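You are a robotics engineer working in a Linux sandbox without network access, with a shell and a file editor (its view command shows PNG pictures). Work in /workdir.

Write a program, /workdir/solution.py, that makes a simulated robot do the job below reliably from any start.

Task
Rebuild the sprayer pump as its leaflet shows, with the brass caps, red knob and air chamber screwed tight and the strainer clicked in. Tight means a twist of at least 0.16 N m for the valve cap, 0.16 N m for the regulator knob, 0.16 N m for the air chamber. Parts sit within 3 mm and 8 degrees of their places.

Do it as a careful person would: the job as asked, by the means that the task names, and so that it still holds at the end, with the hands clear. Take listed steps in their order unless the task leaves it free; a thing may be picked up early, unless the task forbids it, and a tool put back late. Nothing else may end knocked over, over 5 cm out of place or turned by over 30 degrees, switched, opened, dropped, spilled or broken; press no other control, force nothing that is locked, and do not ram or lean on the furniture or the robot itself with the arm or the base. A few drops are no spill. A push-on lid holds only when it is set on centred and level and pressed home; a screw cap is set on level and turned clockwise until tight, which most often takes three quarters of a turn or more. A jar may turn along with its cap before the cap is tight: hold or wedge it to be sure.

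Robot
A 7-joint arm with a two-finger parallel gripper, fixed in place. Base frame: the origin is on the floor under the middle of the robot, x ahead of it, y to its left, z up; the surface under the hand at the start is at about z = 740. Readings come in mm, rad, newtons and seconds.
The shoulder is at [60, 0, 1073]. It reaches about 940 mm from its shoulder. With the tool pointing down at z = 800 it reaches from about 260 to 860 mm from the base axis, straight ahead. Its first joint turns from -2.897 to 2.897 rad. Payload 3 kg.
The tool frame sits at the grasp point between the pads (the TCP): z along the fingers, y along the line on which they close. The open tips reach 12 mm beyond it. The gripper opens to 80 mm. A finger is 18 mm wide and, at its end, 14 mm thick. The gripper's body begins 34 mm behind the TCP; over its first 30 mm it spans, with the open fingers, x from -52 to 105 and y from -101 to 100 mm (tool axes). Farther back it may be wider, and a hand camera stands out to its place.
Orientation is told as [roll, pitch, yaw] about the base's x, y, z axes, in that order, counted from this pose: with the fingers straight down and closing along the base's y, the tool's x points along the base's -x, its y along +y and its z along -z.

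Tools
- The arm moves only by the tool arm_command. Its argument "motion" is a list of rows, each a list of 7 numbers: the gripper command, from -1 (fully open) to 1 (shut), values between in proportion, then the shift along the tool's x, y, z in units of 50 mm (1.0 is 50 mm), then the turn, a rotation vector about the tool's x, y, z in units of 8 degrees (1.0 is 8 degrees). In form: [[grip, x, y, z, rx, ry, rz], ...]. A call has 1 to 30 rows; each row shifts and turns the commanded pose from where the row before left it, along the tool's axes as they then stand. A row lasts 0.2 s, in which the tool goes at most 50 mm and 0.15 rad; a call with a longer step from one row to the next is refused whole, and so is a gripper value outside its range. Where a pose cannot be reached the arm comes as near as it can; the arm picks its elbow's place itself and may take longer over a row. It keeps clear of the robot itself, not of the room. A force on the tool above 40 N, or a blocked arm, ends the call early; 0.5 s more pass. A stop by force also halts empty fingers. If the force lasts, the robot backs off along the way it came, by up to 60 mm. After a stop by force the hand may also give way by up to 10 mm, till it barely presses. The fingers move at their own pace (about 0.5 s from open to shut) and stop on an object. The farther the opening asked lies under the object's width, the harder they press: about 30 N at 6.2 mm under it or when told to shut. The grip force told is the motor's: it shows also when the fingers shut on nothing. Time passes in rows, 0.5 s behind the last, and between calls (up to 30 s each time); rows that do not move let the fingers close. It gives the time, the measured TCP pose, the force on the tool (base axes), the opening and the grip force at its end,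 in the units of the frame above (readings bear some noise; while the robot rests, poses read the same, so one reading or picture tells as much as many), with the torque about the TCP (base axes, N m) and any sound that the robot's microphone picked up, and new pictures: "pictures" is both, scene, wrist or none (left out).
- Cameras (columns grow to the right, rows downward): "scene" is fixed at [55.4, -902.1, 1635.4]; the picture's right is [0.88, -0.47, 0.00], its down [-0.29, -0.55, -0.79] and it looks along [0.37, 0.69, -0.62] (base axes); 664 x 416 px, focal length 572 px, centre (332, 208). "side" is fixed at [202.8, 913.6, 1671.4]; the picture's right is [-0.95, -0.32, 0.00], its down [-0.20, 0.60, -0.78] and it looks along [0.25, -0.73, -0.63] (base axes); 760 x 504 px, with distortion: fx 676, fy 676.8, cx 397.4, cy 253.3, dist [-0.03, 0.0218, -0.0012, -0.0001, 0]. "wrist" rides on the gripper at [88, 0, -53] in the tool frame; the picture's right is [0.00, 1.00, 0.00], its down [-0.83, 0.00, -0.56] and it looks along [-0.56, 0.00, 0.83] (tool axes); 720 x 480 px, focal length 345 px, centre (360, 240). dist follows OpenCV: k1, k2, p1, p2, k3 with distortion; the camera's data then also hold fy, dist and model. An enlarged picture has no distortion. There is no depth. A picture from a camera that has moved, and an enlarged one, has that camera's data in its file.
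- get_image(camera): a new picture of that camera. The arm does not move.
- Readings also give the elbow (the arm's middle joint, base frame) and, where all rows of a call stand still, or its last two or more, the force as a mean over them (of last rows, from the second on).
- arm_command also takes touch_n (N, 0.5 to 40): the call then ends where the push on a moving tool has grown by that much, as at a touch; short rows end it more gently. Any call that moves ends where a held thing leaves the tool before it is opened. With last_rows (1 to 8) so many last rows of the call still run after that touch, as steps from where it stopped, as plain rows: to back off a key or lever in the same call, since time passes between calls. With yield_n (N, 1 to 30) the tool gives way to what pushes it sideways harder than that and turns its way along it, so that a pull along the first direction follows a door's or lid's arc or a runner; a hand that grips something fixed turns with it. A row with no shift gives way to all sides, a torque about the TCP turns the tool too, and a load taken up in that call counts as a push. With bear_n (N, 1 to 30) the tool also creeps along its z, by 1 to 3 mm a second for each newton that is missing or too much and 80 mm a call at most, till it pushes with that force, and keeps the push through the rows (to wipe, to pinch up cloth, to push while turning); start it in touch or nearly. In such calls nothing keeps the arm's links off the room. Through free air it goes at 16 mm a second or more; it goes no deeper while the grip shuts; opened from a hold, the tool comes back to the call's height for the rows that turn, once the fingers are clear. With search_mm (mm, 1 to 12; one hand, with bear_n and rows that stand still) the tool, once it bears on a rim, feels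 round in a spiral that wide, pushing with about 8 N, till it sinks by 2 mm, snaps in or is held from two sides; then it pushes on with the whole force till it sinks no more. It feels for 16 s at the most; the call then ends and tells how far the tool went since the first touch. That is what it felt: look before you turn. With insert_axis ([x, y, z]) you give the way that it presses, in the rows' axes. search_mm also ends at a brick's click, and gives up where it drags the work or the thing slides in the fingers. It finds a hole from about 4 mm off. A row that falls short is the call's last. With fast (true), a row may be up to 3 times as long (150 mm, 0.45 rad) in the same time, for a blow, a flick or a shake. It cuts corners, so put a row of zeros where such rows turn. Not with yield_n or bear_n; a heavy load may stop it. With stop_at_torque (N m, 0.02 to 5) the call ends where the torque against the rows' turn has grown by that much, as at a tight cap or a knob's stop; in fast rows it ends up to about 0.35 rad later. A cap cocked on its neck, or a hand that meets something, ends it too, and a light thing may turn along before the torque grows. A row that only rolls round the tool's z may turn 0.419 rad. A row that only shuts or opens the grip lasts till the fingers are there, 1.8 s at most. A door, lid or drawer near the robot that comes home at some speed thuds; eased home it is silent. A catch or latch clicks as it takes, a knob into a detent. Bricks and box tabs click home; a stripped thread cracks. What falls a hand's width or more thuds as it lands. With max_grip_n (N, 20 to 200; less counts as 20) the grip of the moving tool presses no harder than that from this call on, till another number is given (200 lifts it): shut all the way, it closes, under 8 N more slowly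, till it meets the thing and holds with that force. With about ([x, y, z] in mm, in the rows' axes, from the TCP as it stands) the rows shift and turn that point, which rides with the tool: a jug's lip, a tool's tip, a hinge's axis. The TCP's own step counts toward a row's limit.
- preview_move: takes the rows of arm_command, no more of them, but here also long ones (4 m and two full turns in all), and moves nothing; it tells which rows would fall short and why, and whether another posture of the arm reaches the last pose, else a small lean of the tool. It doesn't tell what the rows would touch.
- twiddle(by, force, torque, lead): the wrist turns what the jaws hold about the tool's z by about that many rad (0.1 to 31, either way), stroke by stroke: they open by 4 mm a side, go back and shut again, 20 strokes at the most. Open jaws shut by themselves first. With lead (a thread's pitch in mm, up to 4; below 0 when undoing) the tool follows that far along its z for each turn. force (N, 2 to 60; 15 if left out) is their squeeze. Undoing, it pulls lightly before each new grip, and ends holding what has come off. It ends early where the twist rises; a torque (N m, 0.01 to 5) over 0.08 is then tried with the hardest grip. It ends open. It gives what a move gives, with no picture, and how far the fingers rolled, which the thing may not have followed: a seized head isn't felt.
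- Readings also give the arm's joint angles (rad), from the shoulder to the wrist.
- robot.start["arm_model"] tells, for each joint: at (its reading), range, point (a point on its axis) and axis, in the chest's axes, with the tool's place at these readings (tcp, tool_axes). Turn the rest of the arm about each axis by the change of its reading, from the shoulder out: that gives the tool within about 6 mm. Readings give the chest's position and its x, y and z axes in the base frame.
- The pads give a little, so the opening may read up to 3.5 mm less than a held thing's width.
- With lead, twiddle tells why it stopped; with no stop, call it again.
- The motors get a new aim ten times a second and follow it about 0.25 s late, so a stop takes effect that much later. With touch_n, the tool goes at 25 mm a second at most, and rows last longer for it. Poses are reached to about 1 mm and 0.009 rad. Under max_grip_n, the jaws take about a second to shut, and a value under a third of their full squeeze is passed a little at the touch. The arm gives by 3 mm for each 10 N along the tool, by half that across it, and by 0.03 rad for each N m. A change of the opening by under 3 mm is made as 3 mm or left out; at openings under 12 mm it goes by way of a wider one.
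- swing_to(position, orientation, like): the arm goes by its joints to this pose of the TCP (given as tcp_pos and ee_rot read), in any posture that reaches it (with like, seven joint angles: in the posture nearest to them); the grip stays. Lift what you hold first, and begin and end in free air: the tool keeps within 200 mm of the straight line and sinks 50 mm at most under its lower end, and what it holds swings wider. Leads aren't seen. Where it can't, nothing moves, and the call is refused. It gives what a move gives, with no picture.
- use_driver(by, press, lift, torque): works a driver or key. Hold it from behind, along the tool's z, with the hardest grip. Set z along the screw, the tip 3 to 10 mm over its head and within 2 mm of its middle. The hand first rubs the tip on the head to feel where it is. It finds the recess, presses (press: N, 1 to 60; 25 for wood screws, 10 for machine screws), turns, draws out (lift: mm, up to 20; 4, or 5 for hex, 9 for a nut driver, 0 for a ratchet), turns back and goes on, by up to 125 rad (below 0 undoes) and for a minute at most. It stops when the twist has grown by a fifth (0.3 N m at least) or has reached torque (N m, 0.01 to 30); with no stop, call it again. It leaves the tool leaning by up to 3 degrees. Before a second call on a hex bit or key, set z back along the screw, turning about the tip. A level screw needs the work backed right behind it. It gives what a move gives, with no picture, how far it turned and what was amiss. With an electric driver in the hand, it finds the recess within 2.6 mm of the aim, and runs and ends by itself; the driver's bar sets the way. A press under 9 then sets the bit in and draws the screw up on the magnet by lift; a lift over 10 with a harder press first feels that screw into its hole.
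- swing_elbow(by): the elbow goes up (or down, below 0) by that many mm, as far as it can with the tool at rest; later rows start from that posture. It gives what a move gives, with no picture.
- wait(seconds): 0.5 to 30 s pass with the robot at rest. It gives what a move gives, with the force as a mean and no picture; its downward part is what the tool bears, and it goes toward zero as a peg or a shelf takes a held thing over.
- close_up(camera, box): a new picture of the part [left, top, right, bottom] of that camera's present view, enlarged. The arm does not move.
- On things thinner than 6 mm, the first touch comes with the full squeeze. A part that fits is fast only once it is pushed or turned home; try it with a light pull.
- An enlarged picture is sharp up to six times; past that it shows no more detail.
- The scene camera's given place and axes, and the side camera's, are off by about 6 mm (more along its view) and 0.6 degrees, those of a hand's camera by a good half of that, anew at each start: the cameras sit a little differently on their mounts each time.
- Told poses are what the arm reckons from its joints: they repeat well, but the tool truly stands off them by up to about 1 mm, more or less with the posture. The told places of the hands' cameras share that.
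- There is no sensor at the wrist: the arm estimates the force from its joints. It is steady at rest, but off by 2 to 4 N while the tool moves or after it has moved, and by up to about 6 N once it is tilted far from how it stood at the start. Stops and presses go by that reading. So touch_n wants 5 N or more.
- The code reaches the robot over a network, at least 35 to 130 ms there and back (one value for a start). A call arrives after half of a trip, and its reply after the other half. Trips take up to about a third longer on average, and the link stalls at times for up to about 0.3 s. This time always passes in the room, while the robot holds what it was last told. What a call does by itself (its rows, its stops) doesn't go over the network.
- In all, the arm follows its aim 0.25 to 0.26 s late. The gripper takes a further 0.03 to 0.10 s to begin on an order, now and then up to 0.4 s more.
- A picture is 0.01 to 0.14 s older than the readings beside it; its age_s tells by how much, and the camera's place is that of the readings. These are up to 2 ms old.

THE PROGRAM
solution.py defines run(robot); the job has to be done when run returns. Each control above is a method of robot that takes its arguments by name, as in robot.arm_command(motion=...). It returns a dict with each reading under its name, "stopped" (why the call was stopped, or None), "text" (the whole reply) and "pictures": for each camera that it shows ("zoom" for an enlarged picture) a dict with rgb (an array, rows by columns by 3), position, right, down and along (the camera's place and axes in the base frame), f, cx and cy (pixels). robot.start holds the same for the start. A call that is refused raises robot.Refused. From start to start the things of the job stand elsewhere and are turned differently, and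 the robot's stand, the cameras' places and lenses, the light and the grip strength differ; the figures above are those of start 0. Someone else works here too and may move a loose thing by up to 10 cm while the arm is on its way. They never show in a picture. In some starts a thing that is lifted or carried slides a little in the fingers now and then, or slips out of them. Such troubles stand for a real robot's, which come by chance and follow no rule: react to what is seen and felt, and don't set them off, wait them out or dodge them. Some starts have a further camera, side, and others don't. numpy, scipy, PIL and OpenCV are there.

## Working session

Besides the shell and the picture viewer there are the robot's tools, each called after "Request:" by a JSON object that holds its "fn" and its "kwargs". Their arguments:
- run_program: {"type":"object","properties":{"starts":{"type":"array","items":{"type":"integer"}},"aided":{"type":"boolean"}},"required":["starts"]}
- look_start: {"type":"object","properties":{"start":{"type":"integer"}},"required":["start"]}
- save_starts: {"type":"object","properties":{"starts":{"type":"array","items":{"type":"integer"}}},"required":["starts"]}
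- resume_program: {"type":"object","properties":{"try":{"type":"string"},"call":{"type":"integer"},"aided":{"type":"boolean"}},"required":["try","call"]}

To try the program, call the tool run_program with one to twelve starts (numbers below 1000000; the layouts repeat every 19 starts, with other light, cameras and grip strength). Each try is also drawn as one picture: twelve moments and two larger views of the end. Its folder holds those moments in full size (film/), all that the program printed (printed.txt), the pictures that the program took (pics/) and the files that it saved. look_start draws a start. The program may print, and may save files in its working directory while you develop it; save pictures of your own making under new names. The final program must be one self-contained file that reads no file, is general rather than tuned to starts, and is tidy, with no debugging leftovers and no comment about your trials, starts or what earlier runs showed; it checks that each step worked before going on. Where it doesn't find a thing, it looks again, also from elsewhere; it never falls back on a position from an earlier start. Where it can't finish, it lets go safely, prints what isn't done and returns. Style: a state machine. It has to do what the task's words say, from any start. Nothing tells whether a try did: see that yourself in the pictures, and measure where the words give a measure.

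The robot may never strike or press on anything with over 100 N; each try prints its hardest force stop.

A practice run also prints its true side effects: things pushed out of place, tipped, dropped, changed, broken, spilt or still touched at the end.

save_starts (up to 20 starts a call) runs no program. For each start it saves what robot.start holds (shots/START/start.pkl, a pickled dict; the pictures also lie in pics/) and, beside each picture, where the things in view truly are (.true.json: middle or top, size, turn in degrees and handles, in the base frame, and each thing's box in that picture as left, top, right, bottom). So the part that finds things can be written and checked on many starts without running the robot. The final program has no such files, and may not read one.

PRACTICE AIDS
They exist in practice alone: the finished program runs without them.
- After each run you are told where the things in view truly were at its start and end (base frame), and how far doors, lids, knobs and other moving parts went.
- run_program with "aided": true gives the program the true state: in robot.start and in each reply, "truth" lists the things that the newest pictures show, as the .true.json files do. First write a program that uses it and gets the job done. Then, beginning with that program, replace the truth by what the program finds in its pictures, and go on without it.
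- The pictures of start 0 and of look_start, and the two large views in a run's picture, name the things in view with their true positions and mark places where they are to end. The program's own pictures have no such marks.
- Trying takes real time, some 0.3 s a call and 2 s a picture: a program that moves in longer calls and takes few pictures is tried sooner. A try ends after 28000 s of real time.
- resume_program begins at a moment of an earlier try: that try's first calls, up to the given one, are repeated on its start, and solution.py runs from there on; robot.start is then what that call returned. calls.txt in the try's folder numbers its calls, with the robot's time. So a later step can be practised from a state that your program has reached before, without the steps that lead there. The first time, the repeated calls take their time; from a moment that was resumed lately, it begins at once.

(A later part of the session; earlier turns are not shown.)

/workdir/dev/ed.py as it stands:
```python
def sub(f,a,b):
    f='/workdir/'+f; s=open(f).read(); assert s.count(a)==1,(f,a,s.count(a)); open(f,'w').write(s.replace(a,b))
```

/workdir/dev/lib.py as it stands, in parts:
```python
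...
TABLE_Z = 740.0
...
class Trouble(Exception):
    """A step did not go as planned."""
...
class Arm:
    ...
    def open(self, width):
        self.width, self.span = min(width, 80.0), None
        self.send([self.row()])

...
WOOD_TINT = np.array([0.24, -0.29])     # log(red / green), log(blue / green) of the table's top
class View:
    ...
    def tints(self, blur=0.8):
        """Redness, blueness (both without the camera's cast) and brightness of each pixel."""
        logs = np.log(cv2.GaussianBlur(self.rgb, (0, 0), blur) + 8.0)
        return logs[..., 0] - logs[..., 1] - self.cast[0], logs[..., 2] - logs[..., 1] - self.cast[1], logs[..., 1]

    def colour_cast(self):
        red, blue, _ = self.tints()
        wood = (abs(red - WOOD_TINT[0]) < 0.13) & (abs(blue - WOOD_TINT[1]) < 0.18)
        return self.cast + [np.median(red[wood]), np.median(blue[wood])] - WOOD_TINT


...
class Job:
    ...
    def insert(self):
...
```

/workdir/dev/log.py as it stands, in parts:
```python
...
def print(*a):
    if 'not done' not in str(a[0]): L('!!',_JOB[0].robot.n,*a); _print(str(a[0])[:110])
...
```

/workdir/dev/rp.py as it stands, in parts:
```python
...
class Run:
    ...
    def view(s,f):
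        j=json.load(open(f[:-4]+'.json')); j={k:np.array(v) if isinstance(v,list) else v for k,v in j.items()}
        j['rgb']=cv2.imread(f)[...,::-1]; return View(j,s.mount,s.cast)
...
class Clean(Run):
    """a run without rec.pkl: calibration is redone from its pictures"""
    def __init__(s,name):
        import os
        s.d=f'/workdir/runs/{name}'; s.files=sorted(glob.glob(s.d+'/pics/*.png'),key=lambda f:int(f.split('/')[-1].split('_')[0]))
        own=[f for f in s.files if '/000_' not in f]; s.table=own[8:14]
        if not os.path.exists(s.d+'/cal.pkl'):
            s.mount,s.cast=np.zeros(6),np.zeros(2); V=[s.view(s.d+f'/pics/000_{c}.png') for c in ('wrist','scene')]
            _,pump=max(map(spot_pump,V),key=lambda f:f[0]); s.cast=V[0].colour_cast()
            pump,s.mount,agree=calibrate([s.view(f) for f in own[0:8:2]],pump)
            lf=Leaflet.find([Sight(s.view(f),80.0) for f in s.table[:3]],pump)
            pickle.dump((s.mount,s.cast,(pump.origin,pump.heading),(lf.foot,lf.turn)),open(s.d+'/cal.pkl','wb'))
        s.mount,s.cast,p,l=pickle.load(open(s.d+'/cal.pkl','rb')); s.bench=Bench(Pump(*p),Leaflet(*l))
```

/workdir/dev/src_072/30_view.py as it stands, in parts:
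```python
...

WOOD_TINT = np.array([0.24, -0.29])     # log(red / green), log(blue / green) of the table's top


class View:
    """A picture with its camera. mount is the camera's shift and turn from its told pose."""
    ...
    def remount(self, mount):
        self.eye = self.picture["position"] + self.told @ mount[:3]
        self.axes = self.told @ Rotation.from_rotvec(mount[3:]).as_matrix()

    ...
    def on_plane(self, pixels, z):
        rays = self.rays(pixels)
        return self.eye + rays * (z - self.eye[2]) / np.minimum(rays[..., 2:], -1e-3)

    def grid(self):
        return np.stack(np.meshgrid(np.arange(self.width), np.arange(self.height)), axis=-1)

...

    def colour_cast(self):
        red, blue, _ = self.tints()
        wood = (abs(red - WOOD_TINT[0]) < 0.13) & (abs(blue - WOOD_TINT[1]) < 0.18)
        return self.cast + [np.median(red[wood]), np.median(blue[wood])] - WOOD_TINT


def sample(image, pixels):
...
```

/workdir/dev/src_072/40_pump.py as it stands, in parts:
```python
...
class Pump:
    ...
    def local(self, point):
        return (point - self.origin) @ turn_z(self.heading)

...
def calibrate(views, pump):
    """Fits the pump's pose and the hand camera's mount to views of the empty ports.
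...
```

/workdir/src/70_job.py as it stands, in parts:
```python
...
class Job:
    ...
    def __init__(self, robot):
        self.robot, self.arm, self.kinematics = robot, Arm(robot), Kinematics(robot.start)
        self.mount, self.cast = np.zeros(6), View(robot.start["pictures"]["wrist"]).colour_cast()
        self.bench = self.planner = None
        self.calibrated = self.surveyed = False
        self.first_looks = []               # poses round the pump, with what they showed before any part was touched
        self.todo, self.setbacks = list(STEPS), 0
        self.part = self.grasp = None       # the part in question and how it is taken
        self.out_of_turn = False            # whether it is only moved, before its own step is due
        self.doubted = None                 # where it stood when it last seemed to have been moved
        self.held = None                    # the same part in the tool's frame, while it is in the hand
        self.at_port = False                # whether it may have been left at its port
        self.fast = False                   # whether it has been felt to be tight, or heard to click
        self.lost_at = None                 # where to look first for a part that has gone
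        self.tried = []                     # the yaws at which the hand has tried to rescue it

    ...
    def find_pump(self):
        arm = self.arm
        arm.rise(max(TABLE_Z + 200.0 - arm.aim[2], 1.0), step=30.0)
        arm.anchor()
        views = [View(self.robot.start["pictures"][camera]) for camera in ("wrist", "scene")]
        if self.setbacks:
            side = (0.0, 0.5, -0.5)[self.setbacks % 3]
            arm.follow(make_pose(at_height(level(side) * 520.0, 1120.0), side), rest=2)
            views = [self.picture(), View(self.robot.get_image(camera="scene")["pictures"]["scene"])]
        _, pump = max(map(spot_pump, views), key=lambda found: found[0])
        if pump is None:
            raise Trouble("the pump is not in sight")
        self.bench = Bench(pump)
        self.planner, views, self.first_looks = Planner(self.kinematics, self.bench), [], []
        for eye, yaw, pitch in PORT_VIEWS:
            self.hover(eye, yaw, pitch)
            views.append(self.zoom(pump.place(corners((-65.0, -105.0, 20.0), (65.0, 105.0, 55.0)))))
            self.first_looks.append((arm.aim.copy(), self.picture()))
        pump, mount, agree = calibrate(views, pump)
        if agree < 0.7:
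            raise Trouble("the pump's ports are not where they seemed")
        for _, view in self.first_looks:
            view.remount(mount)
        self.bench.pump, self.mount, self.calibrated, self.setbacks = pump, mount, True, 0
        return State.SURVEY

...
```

View /workdir/dev/m.png

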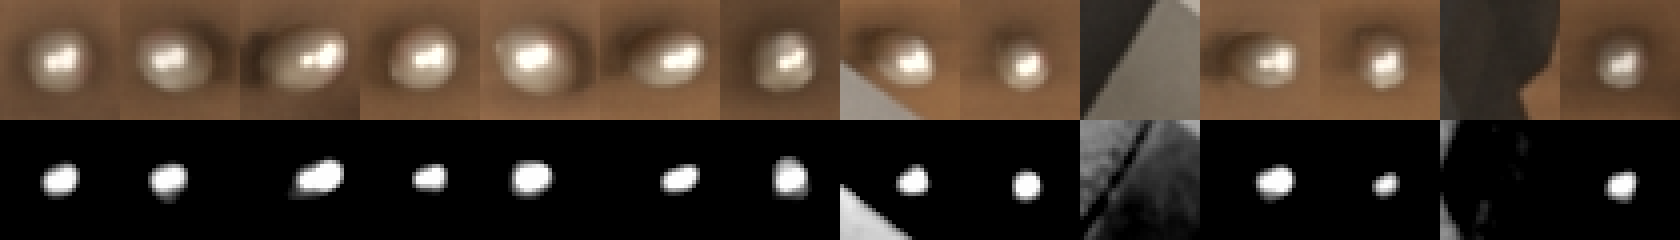

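```bash
cd /workdir && cat src/40_pump.py; cat > dev/t61.py <<'E'
import sys,os; sys.path.insert(0,'dev')
from rp import *
r=Run.__new__(Run); r.mount,r.cast=np.zeros(6),np.zeros(2); seen=set(); out=[]
for d in sorted(glob.glob('runs/0[2-7]*'))[::-1]:
    s=int(d.split('start')[1]); F=sorted(glob.glob(d+'/pics/*_wrist.png'),key=lambda f:int(f.split('/')[-1].split('_')[0]))
    if s in seen or len(F)<11: continue
    seen.add(s); c=r.view(F[0]).colour_cast(); T=[]
    for f in F[1:5]+F[8:11]:
        red,blue,_=r.view(f).tints(); T.append((np.median(red),np.median(blue)))
    T=np.array(T)-WOOD_TINT
    out.append((s,s%19,*c,*np.median(T[4:],0),*(np.median(T[4:],0)-c)))
o=np.array(out); np.set_printoptions(suppress=True,linewidth=150,precision=3)
print(len(o)); print(np.percentile(o[:,2:],(0,5,50,95,100),axis=0))
e=np.linalg.norm(o[:,6:]-np.median(o[:,6:],0),axis=1); print(o[np.argsort(-e)[:14]])
E
timeout 550 python dev/t61.py
```

```text
# ------------------------------------------------------------------------------------ the pump

# The pump's frame: origin on the table under its middle, x from the valve row to the back row.
PORTS = {"valve 1": (-34.0, 64.0, 47.0), "valve 2": (-34.0, 0.0, 47.0), "valve 3": (-34.0, -64.0, 47.0),
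         "regulator": (34.0, 72.0, 55.0), "chamber": (34.0, 0.0, 47.0), "inlet": (34.0, -72.0, 47.0)}
BORE_FLOOR, BORE_RADIUS, RIM_RADIUS, DRAIN_RADIUS, NECK_RADIUS = 22.2, 12.0, 13.0, 4.3, 15.0
PIPE_TOP = 31.0
PLATE = (61.0, 111.0, 6.0)              # half length, half width, height


@dataclass
class Pump:
    origin: np.ndarray
    heading: float

    def place(self, local):
        return self.origin + np.asarray(local, float) @ turn_z(self.heading).T

    def local(self, point):
        return (point - self.origin) @ turn_z(self.heading)

    def rim(self, port):
        return self.place(PORTS[port])


def spot_pump(view):
    """The best match of a red plate with six brass necks in a picture: (score, Pump)."""
    cell, half = 4.0, 34
    red, blue, _ = view.tints()
    xs, ys = np.arange(100.0, 1100.0, cell), np.arange(-900.0, 900.0, cell)
    ground = np.stack(np.meshgrid(xs, ys, [0.0], indexing="ij"), axis=-1)[:, :, 0]

    def from_above(mask, height):
        pixels = view.project(ground + UP * (TABLE_Z + height))
        return sample(mask.astype(np.float32), pixels) * view.shows(pixels)

    reds = from_above((red > 0.6) & (blue > -0.5), PLATE[2])
    brass = from_above((blue < -0.6) & (red < 0.75), 42.0)
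    span = np.arange(-half, half + 1) * cell
    patch = np.stack(np.meshgrid(span, span, [0.0], indexing="ij"), axis=-1)[:, :, 0]
    best = (0.0, None)
    for heading in np.radians(np.arange(-180, 180, 4)):
        x, y, _ = np.moveaxis(patch @ turn_z(heading), -1, 0)
        port = np.min([np.hypot(x - px, y - py) for px, py, _ in PORTS.values()], axis=0)
        edge = np.maximum(abs(x) - PLATE[0], abs(y) - PLATE[1])
        scores = []
        for image, inside, around in ((brass, port < 14, (port > 22) & (edge < 0)),
                                      (reds, (edge < 0) & (edge > -12), (edge < -24) | ((edge > 6) & (edge < 18)))):
            kernel = inside / inside.sum() - around / around.sum()
            scores.append(np.maximum(cv2.filter2D(image, -1, kernel.astype(np.float32)), 0.0))
        facing = np.cos(np.arctan2(ground[..., 1], ground[..., 0]) - heading) > 0
        score = np.sqrt(scores[0] * scores[1]) * facing
        i, j = np.unravel_index(score.argmax(), score.shape)
        if score[i, j] > best[0]:
            best = (float(score[i, j]), Pump(ground[i, j] + UP * TABLE_Z, heading))
    return best


def drain_holes(view, pump):
    """Pairs of a port's name and the pixel of the dark hole in its floor."""
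    _, blue, light = view.tints()
    size = DRAIN_RADIUS * view.scale(pump.origin)
    brass = cv2.blur((blue < -0.4).astype(np.float32), (int(4 * size), int(4 * size)))
    dark = (blue > -0.35) & (light < np.median(light) - 0.35)
    _, _, stats, middles = cv2.connectedComponentsWithStats(dark.astype(np.uint8))
    pairs = []
    for (_, _, w, h, area), middle in zip(stats[1:], middles[1:]):
        if 1.3 < area / size ** 2 < 5.5 and max(w, h) < 3.2 * size and sample(brass, middle[None])[0] > 0.5:
            spot = view.on_plane(middle, pump.origin[2] + BORE_FLOOR)
            pairs += [(port, middle) for port in PORTS if apart(pump.rim(port), spot) < 25.0]
    return pairs


def port_edges(view, pump, reach, drains):
    """Points of the ports' rims and floor holes (pump's frame), their pixels and the normals there."""
    grey = cv2.GaussianBlur(view.rgb[..., :2].mean(axis=2), (0, 0), 0.7)
    scale, found = view.scale(pump.origin), []
    for x, y, top in PORTS.values():
        for height, radius in [(top, RIM_RADIUS)] + [(BORE_FLOOR, DRAIN_RADIUS)] * drains:
            local = np.array([x, y, height]) + radius * circle(40)
            points = pump.place(local)
            pixels = view.project(points)
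            normals, is_rim = outward(pixels), height == top
            seen, strength = probe(grey, pixels, normals, reach * scale, 0.4 * scale, ridge=is_rim)
            good = view.shows(pixels, 8.0) & (strength > 4.0)
            if not is_rim:
                rim = pump.place((x, y, top))
                good &= np.linalg.norm(view.on_plane(pixels, rim[2]) - rim, axis=1) < BORE_RADIUS - 1.0
            found.append((local[good], seen[good], normals[good] / scale))
    return [np.concatenate(column) for column in zip(*found)]


def calibrate(views, pump):
    """Fits the pump's pose and the hand camera's mount to views of the empty ports.

    Gives the pump, the mount and the share of the edge points that agree with them.
    """
    def unpack(values):
        for view in views:
            view.remount(values[:6])
        return Pump(values[6:9], values[9])

    def fit(values, misses, spread):
        def residuals(v):
            priors = np.r_[v[:3] / 4.0, v[3:6] / 0.007, (v[8] - TABLE_Z) / 1.0]
            return np.concatenate(misses(unpack(v)) + [priors * spread])
        return least_squares(residuals, values, loss="soft_l1", f_scale=spread,
                             x_scale=[1, 1, 1, 0.003, 0.003, 0.003, 1, 1, 1, 0.01])

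    holes = [(view, port, pixel) for view in views for port, pixel in drain_holes(view, pump)]
    if len({port for _, port, _ in holes}) < 4 or len({id(view) for view, _, _ in holes}) < 3:
        raise Trouble("the ports' floors are not to be seen")
    result = fit(np.r_[np.zeros(6), pump.origin, pump.heading], lambda p: [
        (view.project(p.place((*PORTS[port][:2], BORE_FLOOR))) - pixel) / view.scale(p.origin)
        for view, port, pixel in holes], 0.5)
    for reach in (2.5, 1.5, 1.0, 1.0):
        pump = unpack(result.x)
        edges = [port_edges(view, pump, reach, drains=True) for view in views]
        result = fit(result.x, lambda p: [np.sum((view.project(p.place(local)) - seen) * normals, axis=1)
                                          for view, (local, seen, normals) in zip(views, edges)], 0.2)
    return unpack(result.x), result.x[:6], float(np.mean(abs(result.fun) < 0.3))

51
[[-0.098 -0.069 -0.081 -0.055 -0.052 -0.042]
 [-0.042 -0.045 -0.056 -0.037 -0.021 -0.016]
 [ 0.011  0.006  0.005  0.016 -0.011  0.019]
 [ 0.059  0.059  0.063  0.087  0.007  0.036]
 [ 0.072  0.097  0.067  0.122  0.146  0.092]]
[[138.      5.     -0.098   0.022   0.048  -0.02    0.146  -0.042]
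 [122.      8.     -0.017   0.022  -0.069   0.113  -0.052   0.092]
 [104.      9.      0.049   0.03    0.065   0.006   0.016  -0.023]
 [128.     14.      0.057  -0.029   0.067  -0.044   0.01   -0.015]
 [121.      7.      0.061   0.021   0.066   0.005   0.004  -0.016]
 [127.     13.     -0.01    0.024  -0.007   0.023   0.003  -0.001]
 [115.      1.      0.02    0.043   0.022   0.041   0.002  -0.001]
 [107.     12.     -0.001   0.021  -0.026   0.059  -0.025   0.038]
 [146.     13.     -0.006   0.006  -0.005   0.008   0.001   0.002]
 [142.      9.      0.002   0.012  -0.021   0.049  -0.022   0.037]
 [109.     14.     -0.003   0.006  -0.022   0.041  -0.02    0.036]
 [ 97.      2.      0.027  -0.011   0.026  -0.005  -0.001   0.006]
 [143.     10.      0.035  -0.026   0.033  -0.02   -0.002   0.006]
 [120.      6.      0.009   0.022  -0.011   0.054  -0.019   0.032]]
```

View /workdir/runs/072_start138/pics/000_wrist.png

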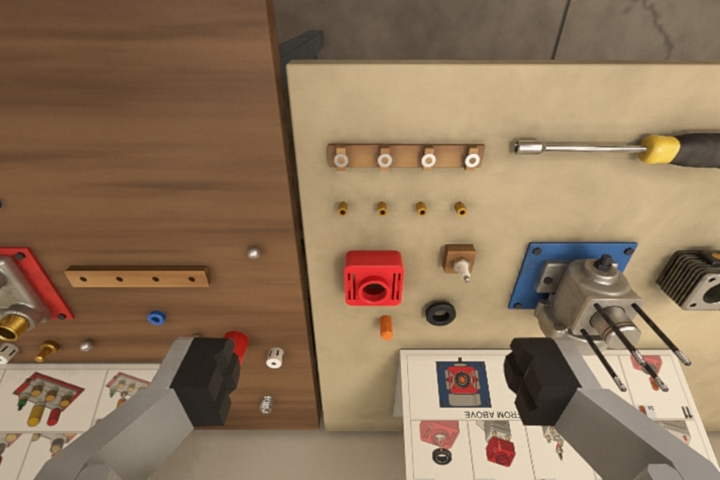

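```bash
cd /workdir && python - <<'E'
import sys; sys.path.insert(0,'dev')
from ed import sub
sub('src/30_view.py','''
    def colour_cast(self):
        red, blue, _ = self.tints()
        wood = (abs(red - WOOD_TINT[0]) < 0.13) & (abs(blue - WOOD_TINT[1]) < 0.18)
        return self.cast + [np.median(red[wood]), np.median(blue[wood])] - WOOD_TINT
''','')
sub('src/30_view.py','''
WOOD_TINT = np.array([0.24, -0.29])     # log(red / green), log(blue / green) of the table's top

''','')
sub('src/40_pump.py','''PLATE = (61.0, 111.0, 6.0)              # half length, half width, height
''','''PLATE = (61.0, 111.0, 6.0)              # half length, half width, height
WOOD_TINT = np.array([0.24, -0.29])     # log(red / green), log(blue / green) of the table that it stands on
''')
sub('src/40_pump.py','''def drain_holes(view, pump):''','''def colour_cast(views, pump):
    """How far the camera shifts colours, going by the wood round the pump."""
    shifts = []
    for view in views:
        x, y, _ = np.moveaxis(pump.local(view.on_plane(view.grid(), TABLE_Z)), -1, 0)
        shift = np.stack(view.tints()[:2], axis=-1) + view.cast - WOOD_TINT
        table = (np.hypot(x, y) > 140.0) & (abs(x + 110.0) < 220.0) & (abs(y) < 380.0)
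        shifts.append(shift[table & np.all(abs(shift) < (0.15, 0.2), axis=-1)])
    return np.median(np.vstack(shifts), axis=0)


def drain_holes(view, pump):''')
sub('src/70_job.py','''np.zeros(6), View(robot.start["pictures"]["wrist"]).colour_cast()''','''np.zeros(6), np.zeros(2)''')
sub('src/70_job.py','''        pump, mount, agree = calibrate(views, pump)
        if agree < 0.7:
            raise Trouble("the pump's ports are not where they seemed")
        for _, view in self.first_looks:
            view.remount(mount)
        self.bench.pump, self.mount, self.calibrated, self.setbacks = pump, mount, True, 0
''','''        wide_views = [view for _, view in self.first_looks]
        cast = colour_cast(wide_views, pump)
        for view in views + wide_views:
            view.cast = cast
        pump, mount, agree = calibrate(views, pump)
        if agree < 0.7:
            raise Trouble("the pump's ports are not where they seemed")
        for view in wide_views:
            view.remount(mount)
        self.bench.pump, self.mount, self.cast, self.calibrated, self.setbacks = pump, mount, cast, True, 0
''')
sub('dev/rp.py',"s.cast=V[0].colour_cast()","s.cast=colour_cast([s.view(f) for f in own[1:8:2]],pump)")
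E
./build.sh; head -8 src/30_view.py; rm runs/072_start138/cal.pkl; cat > dev/t62.py <<'E'
import sys,os; sys.path.insert(0,'dev')
from rp import *
from multiprocessing import Pool
def old(v):
    red, blue, _ = v.tints(); wood = (abs(red - WOOD_TINT[0]) < 0.13) & (abs(blue - WOOD_TINT[1]) < 0.18)
    return np.array([np.median(red[wood]), np.median(blue[wood])]) - WOOD_TINT
def one(d):
    r=Clean(d.split('/')[1]); v=r.view(d+'/pics/000_wrist.png'); v.cast=np.zeros(2); c=old(v); s=int(d.split('start')[1])
    return (s,s%19,*c,*r.cast,*(r.cast-c))
D={}
for d in sorted(glob.glob('runs/0[3-7]*')):
    if len(glob.glob(d+'/pics/*_wrist.png'))>=14 and not 49<int(d[5:8])<60 and not 61<int(d[5:8])<67: D[d.split('start')[1]]=d
pickle.dump(list(D.values()),open('dev/withpics.pkl','wb'))
with Pool(3) as p: o=np.array(p.map(one,D.values()))
np.set_printoptions(suppress=True,linewidth=150,precision=3)
print(len(o)); print(np.percentile(o[:,2:],(0,5,50,95,100),axis=0))
e=np.linalg.norm(o[:,6:]-np.median(o[:,6:],0),axis=1); print(o[np.argsort(-e)[:8]])
E
timeout 570 python dev/t62.py; tail -32 runs/072_start138/calls.txt | tr '\n' '|'; cat dev/resjob.py
```

```text
# ------------------------------------------------------------------------------------ pictures

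class View:
    """A picture with its camera. mount is the camera's shift and turn from its told pose."""

    def __init__(self, picture, mount=np.zeros(6), cast=np.zeros(2)):
        self.picture, self.cast = picture, cast
51
[[-0.098 -0.069 -0.069 -0.064 -0.014 -0.062]
 [-0.042 -0.045 -0.034 -0.06  -0.009 -0.035]
 [ 0.011  0.006  0.014 -0.008  0.    -0.   ]
 [ 0.059  0.059  0.073  0.065  0.018  0.015]
 [ 0.072  0.097  0.078  0.104  0.156  0.021]]
[[138.      5.     -0.098   0.022   0.058  -0.04    0.156  -0.062]
 [104.      9.      0.049   0.03    0.073  -0.014   0.025  -0.043]
 [128.     14.      0.057  -0.029   0.078  -0.063   0.021  -0.034]
 [121.      7.      0.061   0.021   0.077  -0.014   0.016  -0.035]
 [146.     13.     -0.006   0.006   0.005  -0.024   0.011  -0.03 ]
 [107.     12.     -0.001   0.021  -0.015   0.042  -0.014   0.021]
 [115.      1.      0.02    0.043   0.032   0.024   0.012  -0.019]
 [ 97.      2.      0.027  -0.011   0.037  -0.029   0.01   -0.018]]
424 698.7 s arm_command|425 698.7 s get_image|426 702.6 s arm_command|427 704.1 s arm_command|428 704.2 s get_image|429 707.3 s arm_command|430 707.3 s get_image|431 710.6 s arm_command|432 710.6 s get_image|433 713.9 s arm_command|434 713.9 s get_image|435 717.1 s arm_command|436 717.2 s get_image|437 720.5 s arm_command|438 720.6 s get_image|439 724.1 s arm_command|440 724.1 s get_image|441 727.6 s arm_command|442 727.7 s get_image|443 729.4 s arm_command|444 733.1 s arm_command|445 733.1 s get_image|446 736.9 s arm_command|447 736.9 s get_image|448 740.6 s arm_command|449 740.6 s get_image|450 748.4 s arm_command|451 751.3 s arm_command|452 751.4 s get_image|453 751.7 s close_up|454 752.9 s arm_command|455 754.0 s arm_command|# resume helper: a Job as it stood in run 061 start 122
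def resumed(robot,step,run='061_start122'):
    rec=pickle.load(open(f'/workdir/runs/{run}/rec.pkl','rb'))
    st=pickle.load(open('/workdir/shots/0/start.pkl','rb'))
    spy=Spy(robot); spy.start={**st,**robot.start,**robot.wait(seconds=0.5),'pictures':robot.get_image(camera='wrist')['pictures']}
    job=_JOB[0]=Job(spy); job.mount,job.cast=rec['rec'][-1]['mount'],rec['rec'][-1]['cast']
    job.bench=Bench(Pump(*rec['pump']),Leaflet(*rec['leaflet'])); job.planner=Planner(job.kinematics,job.bench)
    job.calibrated=job.surveyed=True; i=STEPS.index(step)
    job.bench.fitted=[job.fitted_part(s) for s in STEPS[:i]]; job.todo=list(STEPS[i:])
    return job
def truth_of(job,kind,fresh=True):
    if fresh: job.robot.get_image(camera='wrist')
    p=job.fitted_part((kind,'regulator')); t=_near(job,kind,p.centre)
    return t and f"{t['tilt']}({t['centre'][0]-p.centre[0]:.1f},{t['centre'][1]-p.centre[1]:.1f})"
```

```bash
cd /workdir && wc -l src/*.py solution.py && ls dev | head -150
```

```text
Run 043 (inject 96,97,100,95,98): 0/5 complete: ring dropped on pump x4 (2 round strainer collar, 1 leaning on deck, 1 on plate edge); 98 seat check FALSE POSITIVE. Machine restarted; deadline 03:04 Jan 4
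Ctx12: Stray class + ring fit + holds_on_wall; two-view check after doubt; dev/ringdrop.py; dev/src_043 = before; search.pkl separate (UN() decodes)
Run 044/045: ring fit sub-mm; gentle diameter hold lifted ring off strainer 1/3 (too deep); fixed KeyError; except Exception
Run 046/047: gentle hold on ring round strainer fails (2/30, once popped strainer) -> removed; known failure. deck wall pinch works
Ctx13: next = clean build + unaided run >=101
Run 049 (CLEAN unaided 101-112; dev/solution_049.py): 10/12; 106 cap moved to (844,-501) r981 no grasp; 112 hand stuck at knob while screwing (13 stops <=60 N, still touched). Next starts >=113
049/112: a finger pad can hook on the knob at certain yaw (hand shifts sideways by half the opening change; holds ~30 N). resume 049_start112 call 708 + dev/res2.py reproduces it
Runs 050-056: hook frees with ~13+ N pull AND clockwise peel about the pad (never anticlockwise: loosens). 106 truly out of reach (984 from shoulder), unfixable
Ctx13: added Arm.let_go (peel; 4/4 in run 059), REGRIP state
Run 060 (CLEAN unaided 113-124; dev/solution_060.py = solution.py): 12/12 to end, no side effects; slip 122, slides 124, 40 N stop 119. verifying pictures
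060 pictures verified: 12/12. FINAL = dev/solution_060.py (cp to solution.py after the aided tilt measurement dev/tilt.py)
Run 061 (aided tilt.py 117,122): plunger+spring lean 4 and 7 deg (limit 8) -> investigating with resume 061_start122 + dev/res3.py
    96 src/10_core.py
   258 src/20_arm.py
    74 src/30_view.py
   142 src/35_parts.py
   135 src/40_pump.py
   329 src/45_station.py
   145 src/50_bench.py
   106 src/55_stray.py
   370 src/60_plan.py
   811 src/70_job.py
  2440 solution.py
  4906 total
base.py
base2.py
bench0.pkl
bench1.pkl
bench10.pkl
bench11.pkl
bench12.pkl
bench13.pkl
bench14.pkl
bench15.pkl
bench16.pkl
bench17.pkl
bench18.pkl
bench2.pkl
bench3.pkl
bench4.pkl
bench5.pkl
bench6.pkl
bench7.pkl
bench8.pkl
bench9.pkl
c1.py
cal0.npy
cases.pkl
data.py
deck.py
deck2.py
drop.py
e1.py
e2.py
e3.py
e4.py
e5.py
e6.py
ed.py
endpics.py
ends.py
flip.py
geo1.py
geo2.py
geo3.py
geo4.py
inject.py
leanfn.py
lib.py
log.py
m.png
m037a.png
m037b.png
m1.png
mont.py
near.py
o.png
pic.py
recs.py
res.py
res2.py
res3.py
res4.py
res5.py
resjob.py
ringdrop.py
ringx.py
rp.py
sheet.py
short.py
solution_037.py
solution_049.py
solution_060.py
solution_070.py
solution_072.py
sq.py
src_037
src_043
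src_049
src_060
src_067
src_070
src_072
t1.py
t10.py
t11.py
t12.py
t13.py
t14.py
t15.py
t16.py
t17.py
t18.py
t19.py
t2.py
t20.py
t21.py
t22.py
t23.py
t24.py
t3.py
t30.py
t31.py
t32.py
t33.py
t4.py
t40.py
t41.py
t42.py
t43.py
t44.py
t45.py
t46.py
t47.py
t48.py
t49.py
t5.py
t50.py
t51.py
t52.py
t53.py
t54.py
t55.py
t56.py
t57.py
t58.py
t59.py
t6.py
t60.py
t61.py
t62.py
t7.py
t8.py
t9.py
tilt.py
withpics.pkl
```

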